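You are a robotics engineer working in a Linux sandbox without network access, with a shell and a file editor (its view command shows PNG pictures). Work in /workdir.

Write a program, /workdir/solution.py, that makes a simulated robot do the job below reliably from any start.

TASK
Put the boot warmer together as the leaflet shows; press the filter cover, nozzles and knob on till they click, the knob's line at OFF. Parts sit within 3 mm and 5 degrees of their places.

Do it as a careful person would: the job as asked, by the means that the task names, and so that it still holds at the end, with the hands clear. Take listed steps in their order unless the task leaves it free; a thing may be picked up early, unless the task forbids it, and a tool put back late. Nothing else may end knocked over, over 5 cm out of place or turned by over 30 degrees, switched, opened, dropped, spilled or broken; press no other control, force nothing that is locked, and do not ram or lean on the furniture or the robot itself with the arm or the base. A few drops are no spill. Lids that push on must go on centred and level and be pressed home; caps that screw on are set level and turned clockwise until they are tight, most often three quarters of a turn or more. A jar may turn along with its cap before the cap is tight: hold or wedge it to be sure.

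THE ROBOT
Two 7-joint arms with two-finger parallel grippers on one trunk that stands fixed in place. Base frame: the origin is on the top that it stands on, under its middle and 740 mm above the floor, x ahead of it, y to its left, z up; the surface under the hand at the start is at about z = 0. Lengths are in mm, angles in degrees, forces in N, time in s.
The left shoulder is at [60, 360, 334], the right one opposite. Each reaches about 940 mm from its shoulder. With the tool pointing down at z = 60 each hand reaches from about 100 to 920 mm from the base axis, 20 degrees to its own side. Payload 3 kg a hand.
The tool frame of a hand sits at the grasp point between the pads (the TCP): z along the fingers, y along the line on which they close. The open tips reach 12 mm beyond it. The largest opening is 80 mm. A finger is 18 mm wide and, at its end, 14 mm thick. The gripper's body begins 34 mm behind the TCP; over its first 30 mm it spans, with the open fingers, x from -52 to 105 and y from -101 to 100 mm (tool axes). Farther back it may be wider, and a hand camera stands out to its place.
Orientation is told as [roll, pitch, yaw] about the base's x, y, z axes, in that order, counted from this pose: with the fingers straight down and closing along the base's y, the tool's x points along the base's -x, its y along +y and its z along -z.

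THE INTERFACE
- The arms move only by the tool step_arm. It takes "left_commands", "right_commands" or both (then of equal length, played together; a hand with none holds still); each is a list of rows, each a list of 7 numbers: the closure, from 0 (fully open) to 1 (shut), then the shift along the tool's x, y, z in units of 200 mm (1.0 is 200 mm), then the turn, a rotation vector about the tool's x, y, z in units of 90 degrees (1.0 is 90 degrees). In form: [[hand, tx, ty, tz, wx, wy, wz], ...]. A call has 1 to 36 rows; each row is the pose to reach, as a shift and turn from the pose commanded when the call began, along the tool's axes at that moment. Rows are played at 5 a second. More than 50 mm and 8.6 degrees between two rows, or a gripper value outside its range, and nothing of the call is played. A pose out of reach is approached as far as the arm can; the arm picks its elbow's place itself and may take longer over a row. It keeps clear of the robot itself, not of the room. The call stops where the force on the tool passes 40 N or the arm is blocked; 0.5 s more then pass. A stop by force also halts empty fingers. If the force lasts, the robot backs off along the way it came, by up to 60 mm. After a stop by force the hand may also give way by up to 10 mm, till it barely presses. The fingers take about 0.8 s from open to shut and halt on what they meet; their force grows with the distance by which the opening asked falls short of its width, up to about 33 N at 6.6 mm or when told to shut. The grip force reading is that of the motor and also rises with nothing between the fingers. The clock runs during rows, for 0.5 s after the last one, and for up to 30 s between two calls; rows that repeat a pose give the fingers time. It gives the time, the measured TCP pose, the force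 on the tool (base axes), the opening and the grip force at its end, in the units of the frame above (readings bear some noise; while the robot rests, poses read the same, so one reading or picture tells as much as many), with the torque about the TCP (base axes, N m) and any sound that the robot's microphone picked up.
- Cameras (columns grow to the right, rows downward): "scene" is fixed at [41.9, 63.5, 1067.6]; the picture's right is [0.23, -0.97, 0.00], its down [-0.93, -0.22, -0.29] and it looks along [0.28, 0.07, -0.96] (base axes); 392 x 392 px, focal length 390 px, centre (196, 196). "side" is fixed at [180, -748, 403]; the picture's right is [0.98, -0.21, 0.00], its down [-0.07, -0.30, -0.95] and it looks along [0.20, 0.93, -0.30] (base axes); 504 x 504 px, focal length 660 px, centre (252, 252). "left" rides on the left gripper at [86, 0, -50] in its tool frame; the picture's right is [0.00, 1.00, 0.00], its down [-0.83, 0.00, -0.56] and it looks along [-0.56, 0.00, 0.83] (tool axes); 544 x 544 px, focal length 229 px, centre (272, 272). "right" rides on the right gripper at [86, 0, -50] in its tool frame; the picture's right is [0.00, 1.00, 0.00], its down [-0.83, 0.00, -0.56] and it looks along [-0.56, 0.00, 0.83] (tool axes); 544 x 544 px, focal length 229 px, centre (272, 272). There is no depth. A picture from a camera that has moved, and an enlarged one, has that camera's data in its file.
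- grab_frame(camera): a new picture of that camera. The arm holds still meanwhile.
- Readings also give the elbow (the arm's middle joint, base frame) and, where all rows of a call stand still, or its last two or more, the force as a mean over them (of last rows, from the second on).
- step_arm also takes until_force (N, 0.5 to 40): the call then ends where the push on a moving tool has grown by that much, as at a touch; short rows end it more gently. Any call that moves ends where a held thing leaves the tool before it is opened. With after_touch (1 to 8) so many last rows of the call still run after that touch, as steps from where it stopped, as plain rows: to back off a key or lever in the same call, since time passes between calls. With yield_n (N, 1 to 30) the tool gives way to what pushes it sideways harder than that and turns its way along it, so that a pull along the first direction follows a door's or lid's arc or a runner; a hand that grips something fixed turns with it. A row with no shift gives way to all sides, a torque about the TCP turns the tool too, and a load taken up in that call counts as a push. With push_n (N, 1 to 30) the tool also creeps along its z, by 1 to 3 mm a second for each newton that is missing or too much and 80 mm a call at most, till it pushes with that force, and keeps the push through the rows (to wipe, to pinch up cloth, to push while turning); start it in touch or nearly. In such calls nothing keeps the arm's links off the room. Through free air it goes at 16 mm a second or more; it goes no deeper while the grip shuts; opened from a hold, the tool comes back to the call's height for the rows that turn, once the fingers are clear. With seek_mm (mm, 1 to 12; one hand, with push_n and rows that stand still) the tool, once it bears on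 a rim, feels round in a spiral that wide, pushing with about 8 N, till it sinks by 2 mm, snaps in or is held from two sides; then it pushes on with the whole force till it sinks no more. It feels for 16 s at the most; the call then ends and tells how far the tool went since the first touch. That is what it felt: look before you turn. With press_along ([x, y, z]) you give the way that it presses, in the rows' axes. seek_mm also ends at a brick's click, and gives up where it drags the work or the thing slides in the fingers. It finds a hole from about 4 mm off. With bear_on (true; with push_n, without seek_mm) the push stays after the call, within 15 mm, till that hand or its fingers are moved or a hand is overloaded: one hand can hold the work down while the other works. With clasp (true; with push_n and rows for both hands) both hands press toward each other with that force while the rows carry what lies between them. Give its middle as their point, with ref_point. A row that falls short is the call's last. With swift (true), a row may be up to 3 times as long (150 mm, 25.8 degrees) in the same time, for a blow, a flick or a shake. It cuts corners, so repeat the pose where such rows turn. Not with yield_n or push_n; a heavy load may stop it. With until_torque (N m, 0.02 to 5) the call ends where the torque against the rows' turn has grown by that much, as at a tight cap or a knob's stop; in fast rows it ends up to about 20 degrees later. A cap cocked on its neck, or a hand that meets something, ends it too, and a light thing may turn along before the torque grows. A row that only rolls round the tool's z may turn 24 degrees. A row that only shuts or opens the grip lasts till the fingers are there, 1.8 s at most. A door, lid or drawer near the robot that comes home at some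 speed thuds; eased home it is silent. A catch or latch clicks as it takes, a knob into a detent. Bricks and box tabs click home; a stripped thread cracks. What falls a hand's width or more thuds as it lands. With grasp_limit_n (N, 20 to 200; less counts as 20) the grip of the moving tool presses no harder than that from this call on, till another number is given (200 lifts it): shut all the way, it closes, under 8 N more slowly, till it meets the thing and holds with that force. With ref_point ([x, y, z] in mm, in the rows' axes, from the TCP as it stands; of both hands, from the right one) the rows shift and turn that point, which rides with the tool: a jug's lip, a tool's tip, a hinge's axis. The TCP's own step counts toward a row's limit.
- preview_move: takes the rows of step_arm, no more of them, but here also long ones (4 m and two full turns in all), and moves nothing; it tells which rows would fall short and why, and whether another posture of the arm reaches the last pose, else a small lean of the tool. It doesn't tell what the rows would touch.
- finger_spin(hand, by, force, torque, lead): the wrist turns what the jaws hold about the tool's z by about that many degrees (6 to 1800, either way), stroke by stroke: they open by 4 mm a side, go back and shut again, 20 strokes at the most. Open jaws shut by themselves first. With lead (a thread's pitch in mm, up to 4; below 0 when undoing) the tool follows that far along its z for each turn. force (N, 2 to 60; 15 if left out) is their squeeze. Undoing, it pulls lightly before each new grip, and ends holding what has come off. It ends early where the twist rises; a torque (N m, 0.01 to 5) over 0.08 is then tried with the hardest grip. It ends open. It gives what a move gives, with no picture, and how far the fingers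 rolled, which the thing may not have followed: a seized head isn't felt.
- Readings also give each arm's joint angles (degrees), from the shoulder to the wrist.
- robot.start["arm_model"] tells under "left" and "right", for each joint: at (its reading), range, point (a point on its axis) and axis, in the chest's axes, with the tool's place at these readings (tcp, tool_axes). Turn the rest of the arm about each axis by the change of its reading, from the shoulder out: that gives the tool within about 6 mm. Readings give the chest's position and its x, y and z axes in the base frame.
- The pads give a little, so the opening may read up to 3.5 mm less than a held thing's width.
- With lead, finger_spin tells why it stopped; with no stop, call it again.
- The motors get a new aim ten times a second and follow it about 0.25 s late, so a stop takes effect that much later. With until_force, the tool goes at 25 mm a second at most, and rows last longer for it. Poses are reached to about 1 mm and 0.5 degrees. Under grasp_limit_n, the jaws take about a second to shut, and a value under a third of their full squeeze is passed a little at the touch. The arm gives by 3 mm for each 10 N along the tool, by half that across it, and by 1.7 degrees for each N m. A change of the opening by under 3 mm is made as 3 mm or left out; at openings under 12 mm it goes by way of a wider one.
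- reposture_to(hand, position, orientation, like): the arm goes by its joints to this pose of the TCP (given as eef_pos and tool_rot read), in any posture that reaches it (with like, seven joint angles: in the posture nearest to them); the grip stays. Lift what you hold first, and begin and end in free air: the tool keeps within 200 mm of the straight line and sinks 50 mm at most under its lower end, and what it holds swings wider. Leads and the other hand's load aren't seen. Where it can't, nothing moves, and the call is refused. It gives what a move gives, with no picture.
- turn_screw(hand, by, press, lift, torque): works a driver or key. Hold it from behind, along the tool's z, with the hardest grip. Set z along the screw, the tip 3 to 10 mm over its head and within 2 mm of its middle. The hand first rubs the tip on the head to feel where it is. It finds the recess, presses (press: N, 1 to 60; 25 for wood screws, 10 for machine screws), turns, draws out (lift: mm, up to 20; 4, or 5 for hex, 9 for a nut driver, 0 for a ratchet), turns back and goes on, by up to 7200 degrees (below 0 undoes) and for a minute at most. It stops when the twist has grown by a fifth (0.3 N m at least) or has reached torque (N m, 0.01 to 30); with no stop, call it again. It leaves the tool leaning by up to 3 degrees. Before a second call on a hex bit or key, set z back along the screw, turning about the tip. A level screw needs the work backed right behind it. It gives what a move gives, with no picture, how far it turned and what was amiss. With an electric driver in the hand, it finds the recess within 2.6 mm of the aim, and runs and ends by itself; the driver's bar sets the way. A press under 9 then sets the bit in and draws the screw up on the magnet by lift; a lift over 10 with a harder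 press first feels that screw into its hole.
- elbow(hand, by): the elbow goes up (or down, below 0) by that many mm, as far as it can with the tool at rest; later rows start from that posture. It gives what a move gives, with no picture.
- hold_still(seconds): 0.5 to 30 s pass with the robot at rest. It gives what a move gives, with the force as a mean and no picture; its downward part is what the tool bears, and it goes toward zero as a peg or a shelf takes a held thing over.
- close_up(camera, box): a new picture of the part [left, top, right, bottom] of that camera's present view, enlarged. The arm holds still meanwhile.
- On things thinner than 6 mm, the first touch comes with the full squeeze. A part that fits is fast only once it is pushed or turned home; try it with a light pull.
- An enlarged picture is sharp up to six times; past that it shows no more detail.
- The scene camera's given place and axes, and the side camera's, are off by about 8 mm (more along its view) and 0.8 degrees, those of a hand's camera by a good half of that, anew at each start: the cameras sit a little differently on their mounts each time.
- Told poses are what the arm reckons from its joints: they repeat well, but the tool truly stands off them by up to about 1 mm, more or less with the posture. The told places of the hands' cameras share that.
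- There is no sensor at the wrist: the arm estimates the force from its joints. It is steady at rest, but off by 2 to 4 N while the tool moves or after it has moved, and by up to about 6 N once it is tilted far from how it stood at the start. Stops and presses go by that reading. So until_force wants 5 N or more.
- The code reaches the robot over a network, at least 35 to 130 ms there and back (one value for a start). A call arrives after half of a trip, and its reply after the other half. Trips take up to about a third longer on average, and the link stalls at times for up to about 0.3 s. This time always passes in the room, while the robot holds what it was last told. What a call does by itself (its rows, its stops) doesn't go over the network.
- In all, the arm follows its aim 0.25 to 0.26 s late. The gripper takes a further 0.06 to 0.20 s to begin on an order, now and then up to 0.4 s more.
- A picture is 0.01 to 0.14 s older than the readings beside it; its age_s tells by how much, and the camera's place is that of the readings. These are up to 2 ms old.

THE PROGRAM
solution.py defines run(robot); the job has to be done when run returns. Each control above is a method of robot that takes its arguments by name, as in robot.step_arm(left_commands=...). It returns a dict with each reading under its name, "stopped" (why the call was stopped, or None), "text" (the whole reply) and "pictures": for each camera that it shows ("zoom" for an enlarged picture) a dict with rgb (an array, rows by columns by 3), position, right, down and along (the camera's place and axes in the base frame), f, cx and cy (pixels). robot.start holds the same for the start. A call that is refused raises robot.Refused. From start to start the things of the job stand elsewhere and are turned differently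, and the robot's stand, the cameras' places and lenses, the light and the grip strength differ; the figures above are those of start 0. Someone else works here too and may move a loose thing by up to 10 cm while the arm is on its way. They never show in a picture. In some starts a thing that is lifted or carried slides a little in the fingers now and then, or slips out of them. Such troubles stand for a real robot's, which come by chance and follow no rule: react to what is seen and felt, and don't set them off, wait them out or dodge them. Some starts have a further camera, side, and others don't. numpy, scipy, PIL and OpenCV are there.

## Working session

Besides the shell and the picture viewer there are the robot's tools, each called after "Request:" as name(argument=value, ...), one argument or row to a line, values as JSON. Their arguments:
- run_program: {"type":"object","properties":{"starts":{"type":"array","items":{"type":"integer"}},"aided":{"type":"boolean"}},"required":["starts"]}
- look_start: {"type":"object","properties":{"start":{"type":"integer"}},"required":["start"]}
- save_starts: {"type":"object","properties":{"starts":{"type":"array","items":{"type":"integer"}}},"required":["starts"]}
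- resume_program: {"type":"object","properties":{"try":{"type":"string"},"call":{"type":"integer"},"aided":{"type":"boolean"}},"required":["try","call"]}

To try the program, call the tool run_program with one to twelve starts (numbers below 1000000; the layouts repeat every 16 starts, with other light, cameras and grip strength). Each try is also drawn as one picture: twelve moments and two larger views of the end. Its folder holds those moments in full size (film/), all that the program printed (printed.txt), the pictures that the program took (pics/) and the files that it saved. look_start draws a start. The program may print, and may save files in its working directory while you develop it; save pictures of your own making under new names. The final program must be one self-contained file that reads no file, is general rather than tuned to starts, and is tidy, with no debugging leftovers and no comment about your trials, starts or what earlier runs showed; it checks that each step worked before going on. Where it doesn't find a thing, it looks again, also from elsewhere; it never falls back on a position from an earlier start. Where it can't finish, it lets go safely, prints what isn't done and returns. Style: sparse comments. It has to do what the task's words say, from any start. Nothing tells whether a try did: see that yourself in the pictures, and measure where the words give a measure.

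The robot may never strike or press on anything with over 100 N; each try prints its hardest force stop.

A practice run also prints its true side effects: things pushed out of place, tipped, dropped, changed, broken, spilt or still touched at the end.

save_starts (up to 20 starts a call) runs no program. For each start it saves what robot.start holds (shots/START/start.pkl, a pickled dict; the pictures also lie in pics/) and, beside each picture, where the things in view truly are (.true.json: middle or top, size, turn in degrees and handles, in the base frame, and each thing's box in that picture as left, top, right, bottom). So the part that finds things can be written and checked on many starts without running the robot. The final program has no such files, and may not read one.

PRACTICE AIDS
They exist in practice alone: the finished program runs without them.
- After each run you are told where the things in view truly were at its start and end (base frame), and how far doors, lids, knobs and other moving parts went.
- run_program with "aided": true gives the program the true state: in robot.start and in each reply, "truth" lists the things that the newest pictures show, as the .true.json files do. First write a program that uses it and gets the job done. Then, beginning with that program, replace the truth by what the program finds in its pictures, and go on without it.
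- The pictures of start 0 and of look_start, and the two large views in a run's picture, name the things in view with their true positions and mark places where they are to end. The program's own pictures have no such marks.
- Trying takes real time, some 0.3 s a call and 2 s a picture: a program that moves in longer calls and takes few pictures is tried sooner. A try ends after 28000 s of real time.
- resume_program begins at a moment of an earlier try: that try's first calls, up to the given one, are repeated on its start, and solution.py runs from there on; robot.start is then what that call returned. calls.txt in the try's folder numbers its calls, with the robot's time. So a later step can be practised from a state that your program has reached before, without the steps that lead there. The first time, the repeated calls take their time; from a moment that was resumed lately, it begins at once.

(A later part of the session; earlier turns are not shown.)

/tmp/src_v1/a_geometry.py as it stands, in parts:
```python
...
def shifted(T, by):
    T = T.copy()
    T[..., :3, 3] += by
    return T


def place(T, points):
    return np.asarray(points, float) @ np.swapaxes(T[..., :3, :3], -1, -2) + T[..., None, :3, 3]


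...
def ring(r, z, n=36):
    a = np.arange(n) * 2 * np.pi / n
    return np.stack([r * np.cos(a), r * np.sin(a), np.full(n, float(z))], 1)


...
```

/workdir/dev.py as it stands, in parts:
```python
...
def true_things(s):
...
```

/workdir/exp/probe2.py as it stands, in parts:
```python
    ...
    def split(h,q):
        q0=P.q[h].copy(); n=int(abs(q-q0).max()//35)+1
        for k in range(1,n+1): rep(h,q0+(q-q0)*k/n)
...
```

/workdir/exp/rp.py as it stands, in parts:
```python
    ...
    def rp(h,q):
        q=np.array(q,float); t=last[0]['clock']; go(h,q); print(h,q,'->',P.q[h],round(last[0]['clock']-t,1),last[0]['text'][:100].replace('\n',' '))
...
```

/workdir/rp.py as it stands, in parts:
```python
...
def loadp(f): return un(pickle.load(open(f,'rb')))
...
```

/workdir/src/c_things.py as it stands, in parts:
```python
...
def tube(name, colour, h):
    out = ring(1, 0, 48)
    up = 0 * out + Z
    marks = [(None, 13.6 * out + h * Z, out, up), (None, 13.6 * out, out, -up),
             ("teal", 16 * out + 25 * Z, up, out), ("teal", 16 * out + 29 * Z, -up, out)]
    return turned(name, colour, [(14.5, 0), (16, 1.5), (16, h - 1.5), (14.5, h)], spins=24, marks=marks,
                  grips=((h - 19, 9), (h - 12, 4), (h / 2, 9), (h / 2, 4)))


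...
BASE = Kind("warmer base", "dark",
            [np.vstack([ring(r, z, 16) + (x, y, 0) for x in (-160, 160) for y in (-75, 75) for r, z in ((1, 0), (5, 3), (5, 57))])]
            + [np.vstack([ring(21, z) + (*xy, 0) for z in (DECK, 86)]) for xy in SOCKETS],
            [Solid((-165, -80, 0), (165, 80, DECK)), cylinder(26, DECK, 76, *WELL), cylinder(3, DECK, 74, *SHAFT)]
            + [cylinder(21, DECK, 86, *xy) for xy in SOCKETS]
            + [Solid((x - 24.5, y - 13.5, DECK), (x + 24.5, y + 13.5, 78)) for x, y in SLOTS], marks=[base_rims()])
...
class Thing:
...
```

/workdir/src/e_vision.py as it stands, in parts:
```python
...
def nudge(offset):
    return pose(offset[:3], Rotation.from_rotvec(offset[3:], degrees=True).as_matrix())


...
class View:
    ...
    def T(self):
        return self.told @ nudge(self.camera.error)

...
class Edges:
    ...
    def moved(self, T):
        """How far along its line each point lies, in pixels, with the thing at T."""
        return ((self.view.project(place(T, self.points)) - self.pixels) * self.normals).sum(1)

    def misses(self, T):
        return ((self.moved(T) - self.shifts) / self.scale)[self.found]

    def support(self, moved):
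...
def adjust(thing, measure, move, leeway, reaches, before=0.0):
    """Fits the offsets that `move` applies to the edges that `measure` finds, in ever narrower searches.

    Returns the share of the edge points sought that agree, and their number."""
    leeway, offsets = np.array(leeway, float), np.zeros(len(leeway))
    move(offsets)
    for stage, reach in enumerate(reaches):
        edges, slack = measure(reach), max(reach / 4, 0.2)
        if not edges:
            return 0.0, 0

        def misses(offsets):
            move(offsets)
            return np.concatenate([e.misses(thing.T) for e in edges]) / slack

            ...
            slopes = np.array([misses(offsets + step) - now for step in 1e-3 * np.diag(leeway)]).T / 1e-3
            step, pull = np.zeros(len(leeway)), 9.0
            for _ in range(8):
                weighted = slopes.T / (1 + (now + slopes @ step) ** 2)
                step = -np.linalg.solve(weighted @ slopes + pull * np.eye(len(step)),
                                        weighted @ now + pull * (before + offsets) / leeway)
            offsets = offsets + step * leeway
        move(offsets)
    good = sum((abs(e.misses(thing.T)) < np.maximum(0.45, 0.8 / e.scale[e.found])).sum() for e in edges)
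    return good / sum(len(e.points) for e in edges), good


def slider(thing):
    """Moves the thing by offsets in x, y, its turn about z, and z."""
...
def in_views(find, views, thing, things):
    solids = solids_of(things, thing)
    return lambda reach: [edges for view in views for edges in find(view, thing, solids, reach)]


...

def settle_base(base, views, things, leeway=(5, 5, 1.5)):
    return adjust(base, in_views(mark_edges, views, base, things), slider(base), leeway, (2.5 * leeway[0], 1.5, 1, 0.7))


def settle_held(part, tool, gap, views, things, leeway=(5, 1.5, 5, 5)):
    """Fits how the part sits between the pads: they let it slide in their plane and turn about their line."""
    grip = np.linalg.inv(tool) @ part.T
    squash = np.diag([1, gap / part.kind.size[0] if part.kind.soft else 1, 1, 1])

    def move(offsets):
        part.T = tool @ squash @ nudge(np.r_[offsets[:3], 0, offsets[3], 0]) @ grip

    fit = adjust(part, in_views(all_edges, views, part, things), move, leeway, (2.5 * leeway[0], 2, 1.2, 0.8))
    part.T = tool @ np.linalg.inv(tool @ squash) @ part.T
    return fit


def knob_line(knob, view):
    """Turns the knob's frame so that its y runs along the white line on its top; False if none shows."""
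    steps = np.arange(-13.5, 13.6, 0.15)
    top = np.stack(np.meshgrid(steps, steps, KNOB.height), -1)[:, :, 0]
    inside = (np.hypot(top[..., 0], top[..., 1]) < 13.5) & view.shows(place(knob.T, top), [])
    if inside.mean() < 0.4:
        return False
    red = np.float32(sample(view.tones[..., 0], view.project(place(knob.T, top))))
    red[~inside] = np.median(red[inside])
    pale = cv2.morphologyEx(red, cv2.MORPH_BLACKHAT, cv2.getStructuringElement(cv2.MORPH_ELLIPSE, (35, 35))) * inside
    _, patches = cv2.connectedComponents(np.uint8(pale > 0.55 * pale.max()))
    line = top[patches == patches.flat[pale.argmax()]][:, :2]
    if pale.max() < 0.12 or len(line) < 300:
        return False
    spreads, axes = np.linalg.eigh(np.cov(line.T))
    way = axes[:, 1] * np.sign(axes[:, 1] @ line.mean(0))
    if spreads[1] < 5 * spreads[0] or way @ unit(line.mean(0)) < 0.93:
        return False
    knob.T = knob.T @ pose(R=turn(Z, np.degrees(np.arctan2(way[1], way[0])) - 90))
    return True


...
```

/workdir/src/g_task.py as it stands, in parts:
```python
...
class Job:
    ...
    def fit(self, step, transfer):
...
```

View /tmp/t.png

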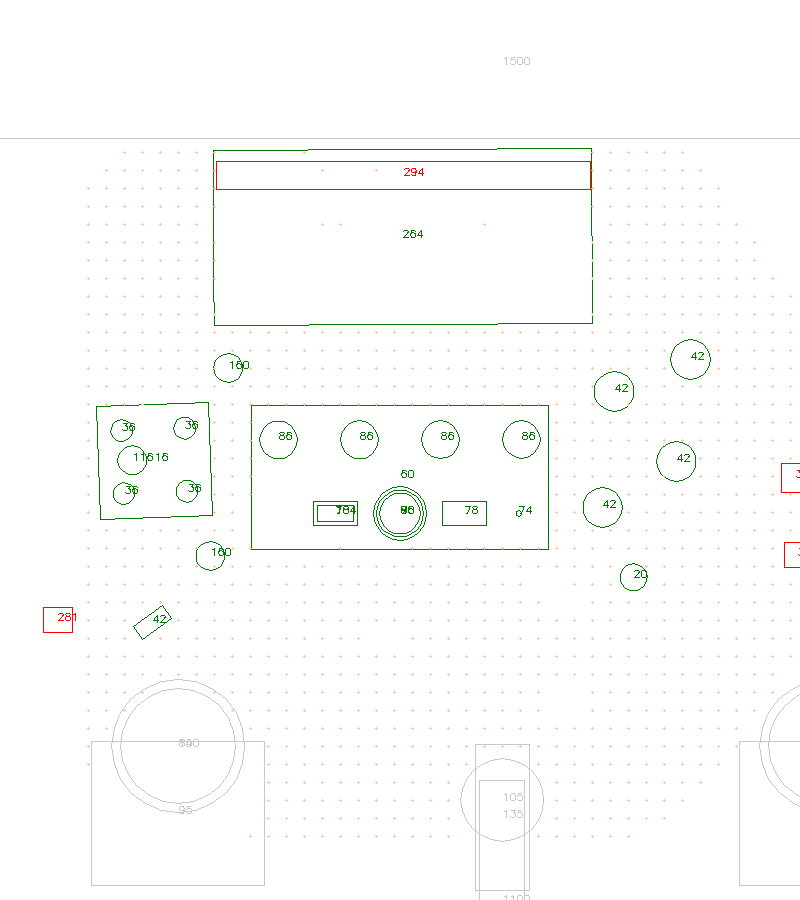

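```bash
cd /workdir; export OMP_NUM_THREADS=1
python3 - <<'E'
s=open('src/e_vision.py').read()
s=s.replace('''    def misses(self, T):
        return ((self.moved(T) - self.shifts) / self.scale)[self.found]
''','''    def misses(self, T, slack):
        """How far the points lie off the edges found, in units of the slack (mm) and the picture's own blur."""
        return ((self.moved(T) - self.shifts) / np.hypot(slack * self.scale, 0.35))[self.found]
''')
s=s.replace("np.concatenate([e.misses(thing.T) for e in edges]) / slack","np.concatenate([e.misses(thing.T, slack) for e in edges])")
s=s.replace('''    good = sum((abs(e.misses(thing.T)) < np.maximum(0.45, 0.8 / e.scale[e.found])).sum() for e in edges)
    return good / sum(len(e.points) for e in edges), good
''','''    sought = sum(len(e.points) for e in edges)
    return sum((abs(e.misses(thing.T, 0.22)) < 2.2).sum() for e in edges) / sought, sought
''').replace("Returns the share of the edge points sought that agree, and their number.","Returns the share of the edge points that agree, and how many were sought.")
a=s.index('def settle_base('); b=s.index('def knob_line(')
s=s[:a]+'''def settle_base(base, views, things, leeway=(5, 5, 1.5)):
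    """Fits the base's place to its own edges and to those of the parts on it."""
    seats = [(t.kind, np.linalg.inv(base.T) @ t.T) for t in things if t.fitted]
    others = [t for t in things if not t.fitted and t.kind is not BASE]

    def measure(reach):
        riders = [Thing(kind, base.T @ seat) for kind, seat in seats]
        found = in_views(all_edges, views, base, others + riders)(reach)
        for rider, (_, seat) in zip(riders, seats):
            for edges in in_views(all_edges, views, rider, [base, *others, *riders])(reach):
                edges.points = place(seat, edges.points)
                found.append(edges)
        return found

    return adjust(base, measure, slider(base), leeway, (2.5 * leeway[0], 1.5, 1, 0.7))


def settle_held(part, tool, gap, view, things):
    """Fits how the part sits between the pads: they let it slide in their plane and turn about their line."""
    grip, fits = np.linalg.inv(tool) @ part.T, []
    squash = np.diag([1, gap / part.kind.size[0] if part.kind.soft else 1, 1, 1])

    def move(offsets):
        part.T = tool @ squash @ nudge(np.r_[offsets[:3], 0, offsets[3], 0]) @ grip

    for leeway, handicap in (((1.5, 1.2, 1.2, 0.5), 0), ((6, 1.2, 6, 7), 0.1)):
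        share, _ = adjust(part, in_views(all_edges, [view], part, things), move, leeway, (2.5 * leeway[0], 2, 1.2, 0.8))
        fits.append((share - handicap, tool @ np.linalg.inv(tool @ squash) @ part.T))
    share, part.T = max(fits, key=lambda fit: fit[0])
    return share


'''+s[b:]
open('src/e_vision.py','w').write(s)
s=open('src/c_things.py').read()
s=s.replace('''    out = ring(1, 0, 48)
    up = 0 * out + Z
    marks = [(None, 13.6 * out + h * Z, out, up), (None, 13.6 * out, out, -up),
             ("teal", 16 * out + 25 * Z, up, out), ("teal", 16 * out + 29 * Z, -up, out)]''','''    out = ring(1, 0, 96)
    up = 0 * out + Z
    marks = [(None, 13.6 * out + h * Z, out, up), (None, 13.6 * out, out, -up),
             ("teal", 16 * out[::2] + 25 * Z, up[::2], out[::2]), ("teal", 16 * out[::2] + 29 * Z, -up[::2], out[::2])]''')
s=s.replace("((1, 0), (5, 3), (5, 57))","((1, 0), (5, 3), (5, 57), (4, 59), (2, 60))")
open('src/c_things.py','w').write(s)
E
cat > t_fit.py <<'E'
from rp import *
import glob,re
# replays base fits: true case and displaced model
for run in sys.argv[1:]:
    s=int(run.split('start')[1]); tb=[t for t in true_things(s) if t.kind is BASE][0]
    yaw=lambda T: np.degrees(np.arctan2(T[1,0],T[0,0]))
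    for f in sorted(glob.glob(run+'/v*settle_base.pkl'))[:26]:
        name,th,a,k=loadp(f); views,things=a[0],a[1]
        if len(views)>1: continue
        rel=[(t,np.linalg.inv(th.T)@t.T) for t in things if t.fitted]
        def at(T):
            b=Thing(BASE,T)
            for t,r in rel: t.T=T@r
            return b
        b=at(tb.T); t0=time.time(); sh,n=settle_base(b,views,things); dt=time.time()-t0
        wrong=[]
        for d in ((25,0),(0,25),(0,-45),(0,90)):
            w=at(shifted(tb.T,(*d,0))); wrong.append(round(float(settle_base(w,views,things)[0]),2))
        print(f[-20:-16],len(rel),'share %.2f'%sh,n,(b.T-tb.T)[:2,3],'%.1f'%(yaw(b.T)-yaw(tb.T)),wrong,'%.1fs'%dt,flush=True)
E
python3 t_fit.py runs/028_start0 > /tmp/a.txt & python3 t_fit.py runs/028_start6; wait; echo; cat /tmp/a.txt
```

```text
v083 0 share 0.91 273 [0.2 1.6] 0.3 [0.41, 0.43, 0.32, 0.27] 0.2s
v113 1 share 0.65 339 [0.6 1. ] 0.2 [0.22, 0.24, 0.27, 0.52] 0.2s
v145 2 share 0.82 492 [-0.7  1. ] 0.3 [0.15, 0.3, 0.2, 0.6] 0.2s
v169 3 share 0.85 188 [0.1 1.6] 0.2 [0.17, 0.37, 0.28, 0.43] 0.2s
v198 4 share 0.51 536 [0.1 3.3] 0.3 [0.24, 0.22, 0.17, 0.42] 0.2s
v228 5 share 0.88 488 [0.3 0.6] 0.2 [0.15, 0.31, 0.29, 0.49] 0.2s
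v252 6 share 0.78 690 [-0.   1.1] 0.3 [0.27, 0.29, 0.17, 0.35] 0.3s
v276 7 share 0.76 582 [0.2 0.6] 0.2 [0.23, 0.21, 0.2, 0.38] 0.3s
v303 8 share 0.76 483 [0.7 0.8] 0.1 [0.14, 0.22, 0.21, 0.27] 0.3s
v332 9 share 0.63 569 [-0.1  0.8] 0.3 [0.22, 0.31, 0.18, 0.32] 0.4s
v344 9 share 0.61 646 [0.6 0.6] 0.3 [0.19, 0.24, 0.2, 0.29] 0.4s
v463 9 share 0.84 563 [-0.8  0.1] 0.4 [0.19, 0.2, 0.21, 0.74] 0.4s
v582 9 share 0.83 577 [-0.5  0.2] 0.3 [0.15, 0.25, 0.26, 0.76] 0.4s
v703 9 share 0.84 567 [-0.6  0.2] 0.3 [0.18, 0.22, 0.21, 0.75] 0.4s

v067 0 share 0.76 427 [0.6 0.1] -0.4 [0.26, 0.25, 0.22, 0.56] 0.2s
v094 1 share 0.78 323 [ 0.6 -0.4] -0.5 [0.27, 0.31, 0.31, 0.58] 0.2s
v121 2 share 0.81 397 [0.8 0.1] -0.3 [0.21, 0.27, 0.25, 0.62] 0.2s
v144 3 share 0.77 441 [0.7 0.5] -0.3 [0.26, 0.29, 0.26, 0.54] 0.2s
v173 4 share 0.79 299 [ 1.9 -0.1] -0.4 [0.3, 0.27, 0.26, 0.68] 0.2s
v199 5 share 0.61 747 [ 0.  -0.3] -0.4 [0.2, 0.26, 0.27, 0.37] 0.2s
v225 6 share 0.57 676 [-0.2 -0.5] -0.1 [0.24, 0.27, 0.27, 0.31] 0.3s
v255 7 share 0.73 461 [0.4 0.3] -0.4 [0.22, 0.29, 0.33, 0.51] 0.3s
v283 8 share 0.72 501 [1.  0.1] -0.3 [0.2, 0.32, 0.3, 0.32] 0.4s
v353 8 share 0.70 501 [1.3 0.2] -0.4 [0.26, 0.29, 0.27, 0.36] 0.3s
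v423 8 share 0.73 496 [1. 0.] -0.3 [0.22, 0.28, 0.27, 0.32] 0.3s
v493 8 share 0.71 500 [1.2 0.3] -0.5 [0.22, 0.34, 0.32, 0.32] 0.4s
v563 8 share 0.72 500 [ 1.3 -0. ] -0.3 [0.24, 0.32, 0.31, 0.32] 0.4s
v633 8 share 0.81 510 [0.5 0.4] -0.4 [0.22, 0.29, 0.21, 0.32] 0.3s
v656 9 share 0.71 605 [0.2 0.1] -0.4 [0.16, 0.27, 0.2, 0.68] 0.4s
v668 9 share 0.80 577 [0.3 0.5] -0.4 [0.13, 0.23, 0.22, 0.75] 0.4s
```

```bash
cd /workdir && ls && wc -l src/*.py
```

```text
__pycache__
build.sh
cal0.pkl
dev.py
dump.py
exp
fitdim.py
lib0.py
mont.py
pics
probe_data.pkl
rect.py
rp.py
runs
shots
solution.py
src
start0
sv.py
t_cal.py
t_col.py
t_dbg.py
t_det.py
t_det2.py
t_fit.py
t_hard.py
t_lab.py
t_overlay.py
t_plan.py
t_probe.py
t_probe2.py
t_probe3.py
t_probe4.py
t_shape.py
t_stat.py
t_why.py
t_why2.py
tile.py
truth.py
  102 src/a_geometry.py
  103 src/b_arm.py
  125 src/c_things.py
  361 src/d_plan.py
  517 src/e_vision.py
  141 src/f_robot.py
  286 src/g_task.py
 1635 total
```

```bash
cd /workdir && cat src/g_task.py
```

```text
# ---------------------------------------------------------------- the job

ANY_SPIN = (0, 180, 25, -25, 155, -155, 60, -60, 120, -120)
# From the base's middle, for the left hand: the eye, the point looked at, and the tool's turns to choose from.
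VIEWPOINTS = [((-140, 370, 480), (-100, 290, 0), ANY_SPIN), ((90, 390, 480), (60, 300, 0), ANY_SPIN),
              ((70, 40, 450), (35, 12, 0), (0, 20, -20, 180)), ((-110, 90, 420), (-55, 27, 0), (70, 90, 50, 110, -70, -90))]
SEARCH_ORDER = (NOZZLE, FILTER, CARTRIDGE, KNOB, LONG_TUBE, COVER, SHORT_TUBE)


def shell_of(thing):
    return place(thing.T, np.vstack(thing.kind.pieces))


class Job:
    def __init__(self, robot):
        self.arms = Arms(robot)
        self.plan = self.arms.plan
        self.steps = leaflet_steps()
        self.way_out = None     # the hand that is down among the things, and how far it has to rise
        self.origin = None      # where the part in the hand was taken, and how

    def seat(self, step):
        return self.plan.base.T @ step.seat

    def follow_base(self):
        for step in self.steps:
            if step.part:
                step.part.T = self.seat(step)

    def look_round(self, middle, close=False):
        """Pictures from both hands all round the place; with close, enlarged ones of its middle too."""
        views, zooms = [], []
        for hand, side in zip(HANDS, (1, -1)):
            for eye, target, spins in VIEWPOINTS:
                if self.arms.aim(hand, middle + np.multiply(eye, (1, side, 1)), middle + np.multiply(target, (1, side, 1)),
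                                 side * np.array(spins)):
                    views.append(self.arms.picture(hand))
                    if close and eye[1] < 200:
                        zooms.append(self.arms.picture(hand, shell_of(self.plan.base)))
        return views, zooms

    def begin(self):
        arms, plan = self.arms, self.plan
        for hand in HANDS:
            arms.glide(hand, shifted(arms.tool(hand), 120 * Z))
        for hand in HANDS:
            arms.park(hand)
        plan.base = Chart([arms.picture("scene")]).find(BASE, usual_stances(BASE), 0.4)
        if not plan.base:
            plan.base = Chart(self.look_round(400 * X)[0], plan.fixtures).find(BASE, usual_stances(BASE), 0.4)
        if not plan.base:
            raise Trouble("the warmer's base is nowhere to be seen")
        views, zooms = self.look_round(plan.base.T[:3, 3], True)
        if calibrate(plan.base, zooms + views) < 0.35:
            raise Trouble("the base's rims can't be made out")
        plan.home = plan.base.T
        self.take_stock(views)

    def take_stock(self, views):
        plan = self.plan
        chart = Chart(views, plan.fixtures)
        fitted = self.fitted()
        for thing in (plan.base, *fitted):
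            chart.add(thing)
        bias = -np.maximum(np.linalg.norm(GRID - plan.base.T[:3, 3], axis=-1) - 350, 0) / 700
        chart.find(LEAFLET, usual_stances(LEAFLET), 0.05, bias)
        chart.find(BOARD, usual_stances(BOARD), 0.4, bias)
        for kind in SEARCH_ORDER:
            for _ in range(KIT[kind] - sum(part.kind is kind for part in fitted)):
                chart.find(kind, usual_stances(kind), 0.3, bias)
        plan.things, plan.unseen = chart.things, chart.clutter()
        bare = chart.wood & grown(chart.table, -45) & (np.linalg.norm(GRID - plan.base.T[:3, 3], axis=-1) < 480)
        plan.bare_table = GRID[::5, ::5][bare[::5, ::5]]
        for part in plan.loose():
            if part.kind is KNOB or not part.upright:
                self.inspect(part)

    def inspect(self, part):
        for hand in sorted(HANDS, key=lambda h: abs(np.linalg.norm(part.middle - self.plan.chains[h].shoulder) - 450)):
            if self.arms.aim(hand, part.middle * (1, 1, 0) + 380 * Z, part.middle, ANY_SPIN):
                view = self.arms.picture(hand, shell_of(part))
                settle(part, [view], self.plan.things)
                if part.kind is KNOB:
                    return knob_line(part, view)
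                return ring_end_down(part, view)

    def survey(self):
        """Finds everything anew."""
        arms, plan = self.arms, self.plan
        for hand in HANDS:
            arms.park(hand)
        plan.unseen = plan.unseen + UNSEEN
        views, zooms = self.look_round(plan.base.T[:3, 3], True)
        if settle_base(plan.base, zooms, self.fitted())[0] < 0.35:
            raise Trouble("the base has moved")
        self.follow_base()
        self.take_stock(views)

    def fitted(self):
        return [step.part for step in self.steps if step.part]

    def grasp(self, part, option):
        """Comes down on the part and shuts the jaws on it."""
        arms, plan, hand, grasp = self.arms, self.plan, option.hand, option.grasp
        arms.park(other_hand(hand))
        arms.jaws(hand, grasp.gap)
        arms.travel(hand, option.q_above)
        arms.go(hand, shifted(part.T @ grasp.T, STAND_OFF * Z))
        if part.kind is COLLAR:
            seat = np.linalg.inv(plan.base.T) @ part.T
            self.find_base(hand)
            part.T = plan.base.T @ seat
        else:
            view, before = arms.picture(hand, shell_of(part), 20), part.T
            if settle(part, [view], plan.things)[0] < 0.4:
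                part.T = before
                raise Trouble(f"the {part.kind.name} is not where it was")
            if part.kind is KNOB:
                knob_line(part, view)
        T = part.T @ grasp.T
        arms.go(hand, shifted(T, (STAND_OFF - 10) * Z), rest=0)
        self.way_out = hand, STAND_OFF
        arms.go(hand, T, 10, 1, until_force=10)
        arms.jaws(hand, grasp.width - 6 if part.kind.soft else 0)
        if not -4 < arms.gap(hand) - grasp.width + 5 * part.kind.soft < 2:
            raise Trouble(f"no hold on the {part.kind.name}")
        T = arms.tool(hand)
        part.T = shifted(part.T, -T[:3, 1] * (T[:3, 1] @ (part.middle - T[:3, 3])))
        arms.hold(hand, part)

    def holds(self):
        arms = self.arms
        if arms.held and arms.gap(arms.holder) < arms.held.kind.size.min() - 8:
            arms.held = None
        return arms.held is not None

    def check_hold(self, views=None, things=(), **leeway):
        """Makes sure that the part is still in the hand, and measures how it sits there."""
        arms, part, hand = self.arms, self.arms.held, self.arms.holder
        if not self.holds():
            raise Trouble(f"the {part.kind.name} has slipped out of the hand")
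        views = views or [arms.picture(hand, shell_of(part), 40)]
        if settle_held(part, arms.tool(hand), arms.gap(hand), views, things, **leeway)[0] < 0.35:
            raise Trouble(f"the {part.kind.name} can't be made out in the hand")
        if part.kind is KNOB:
            knob_line(part, views[0])
        arms.hold(hand, part)

    def let_go(self, hand, gap, rise):
        self.arms.held = None
        self.arms.jaws(hand, gap)
        self.arms.glide(hand, shifted(self.arms.tool(hand), rise * Z), 15)
        self.way_out = None

    def find_base(self, hand):
        plan, before = self.plan, self.plan.base.T
        share, count = settle_base(plan.base, [self.arms.picture(hand)], plan.things)
        if share < 0.3 or count < 20:
            plan.base.T = before
            raise Trouble("the base is not where it was")
        self.follow_base()

    def carry_to(self, T, rise, **options):
        self.arms.go(self.arms.holder, shifted(T @ np.linalg.inv(self.arms.grip), rise * Z), **options)

    def line_up(self, step, spin):
        """Brings the held part just over its seat; returns the seat as the hand's camera sees it."""
        arms, plan, hand, part = self.arms, self.plan, self.arms.holder, self.arms.held
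        self.carry_to(self.seat(step) @ spin, step.depth + HOVER)
        self.check_hold()
        self.find_base(hand)
        self.carry_to(self.seat(step) @ spin, step.depth + 9)
        mouth = place(self.seat(step), ring(32, step.depth))
        views = [arms.picture(hand, np.vstack([mouth, shell_of(part)])), arms.picture(hand)]
        self.check_hold(views[:1], leeway=(2, 1.5, 2, 1.5))
        seen = Thing(BASE, plan.base.T)
        settle_base(seen, views, [t for t in plan.things if t is not plan.base], (1.5, 1.5, 0.3, 1.5))
        seat = seen.T @ step.seat @ spin
        self.carry_to(seat, step.depth + 4)
        if np.linalg.norm((part.T - seat)[:2, 3]) > 0.5:
            self.carry_to(seat, step.depth + 2)
        return seat

    def push_home(self, step, seat):
        """Lowers the held part on to its seat and presses it; tells whether it got there."""
        arms, hand, part = self.arms, self.arms.holder, self.arms.held
        down = (-Z @ arms.tool(hand)[:3, :3]).tolist()
        arms.sounds = ""
        arms.glide(hand, shifted(seat @ np.linalg.inv(arms.grip), -3 * Z), 3, until_force=8)
        if self.holds() and part.T[2, 3] - seat[2, 3] > max(step.depth - 4, 8):
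            arms.glide(hand, arms.tool(hand), rest=8, push_n=10, seek_mm=3, press_along=down)
        if self.holds() and step.clicks * -9 + 2 < part.T[2, 3] - seat[2, 3] < max(step.depth - 4, 8):
            arms.glide(hand, arms.tool(hand), rest=8, push_n=29 if step.clicks else 15, press_along=down)
        self.check_hold(things=self.plan.things)
        miss = (part.T - seat)[:3, 3]
        return "snap" in arms.sounds if step.clicks else abs(miss[2]) < 2.5 + 2 * part.kind.soft

    def fit(self, step, transfer):
        arms, part, hand = self.arms, transfer.part, transfer.pick.hand
        for _ in range(3):
            seat = self.line_up(step, transfer.spin)
            self.way_out = hand, step.depth + HOVER
            if self.push_home(step, seat):
                self.let_go(hand, transfer.put.grasp.gap, step.depth + HOVER)
                step.part, part.fitted = part, True
                return self.follow_base()
            arms.glide(hand, shifted(arms.tool(hand), (seat[2, 3] + step.depth + HOVER - part.T[2, 3]) * Z), 10)
            self.way_out = None
        raise Trouble(f"the {part.kind.name} does not go home")

    def put_down(self, goal, option):
        arms, part, hand = self.arms, self.arms.held, option.hand
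        self.check_hold()
        self.carry_to(goal, 10, stride=15)
        self.way_out = hand, STAND_OFF
        arms.glide(hand, shifted(goal @ np.linalg.inv(arms.grip), -5 * Z), 3, until_force=6)
        part.T = shifted(goal, (part.T - goal)[:3, 3] * (1, 1, 0))
        self.let_go(hand, option.grasp.gap, STAND_OFF)

    def slide(self, transfer):
        arms, plan, collar, hand = self.arms, self.plan, transfer.part, transfer.pick.hand
        before = collar.T
        arms.glide(hand, shifted(arms.tool(hand), (transfer.goal - before)[:3, 3] * (1, 1, 0)), 4, 2, until_force=25)
        plan.base.T = shifted(plan.base.T, (collar.T - before)[:3, 3] * (1, 1, 0))
        self.follow_base()
        self.let_go(hand, transfer.pick.grasp.gap, STAND_OFF)
        self.find_base(hand)

    def advance(self, step):
        """Makes one move toward the step: of its part, or of something in the way."""
        arms, seat = self.arms, self.seat(step)
        transfer = self.plan.next_transfer(step, seat) if self.plan.loose(step.kind) else None
        if not transfer:
            raise Trouble(f"no {step.kind.name} can be found and reached")
        part, hand = transfer.part, transfer.pick.hand
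        self.grasp(part, transfer.pick)
        if part.kind is COLLAR:
            return self.slide(transfer)
        self.origin = part.T, transfer.pick
        arms.go(hand, shifted(arms.tool(hand), STAND_OFF * Z), 15)
        self.way_out = None
        self.check_hold()
        arms.travel(hand, transfer.put.q_above)
        if transfer.goal is seat:
            self.fit(step, transfer)
        else:
            self.put_down(transfer.goal @ transfer.spin, transfer.put)

    def free_hands(self):
        """Backs out of whatever the hand was at, and puts what it holds back where it was taken."""
        arms = self.arms
        if self.way_out:
            (hand, rise), self.way_out = self.way_out, None
            if not self.holds() and arms.reading[hand + "_gripper_force"] > 1:
                arms.jaws(hand, arms.gap(hand) + PLAY)
            arms.glide(hand, shifted(arms.tool(hand), rise * Z), 15)
        if self.holds():
            arms.travel(arms.holder, self.origin[1].q_above)
            self.put_down(*self.origin)

    def run(self):
        self.begin()
        troubles, unsure = 0, False
        while troubles < 8 and (step := next((s for s in self.steps if not s.part), None)):
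            try:
                if unsure:
                    self.free_hands()
                    self.survey()
                    unsure = False
                self.advance(step)
            except Trouble as trouble:
                troubles, unsure = troubles + 1, True
                print(f"{trouble}; looking again")
        self.free_hands()
        for hand in HANDS:
            self.arms.park(hand)
        for step in self.steps:
            if not step.part:
                print(f"not done: the {step.kind.name} is not fitted")


def run(robot):
    try:
        Job(robot).run()
    except Trouble as trouble:
        print(trouble)
```

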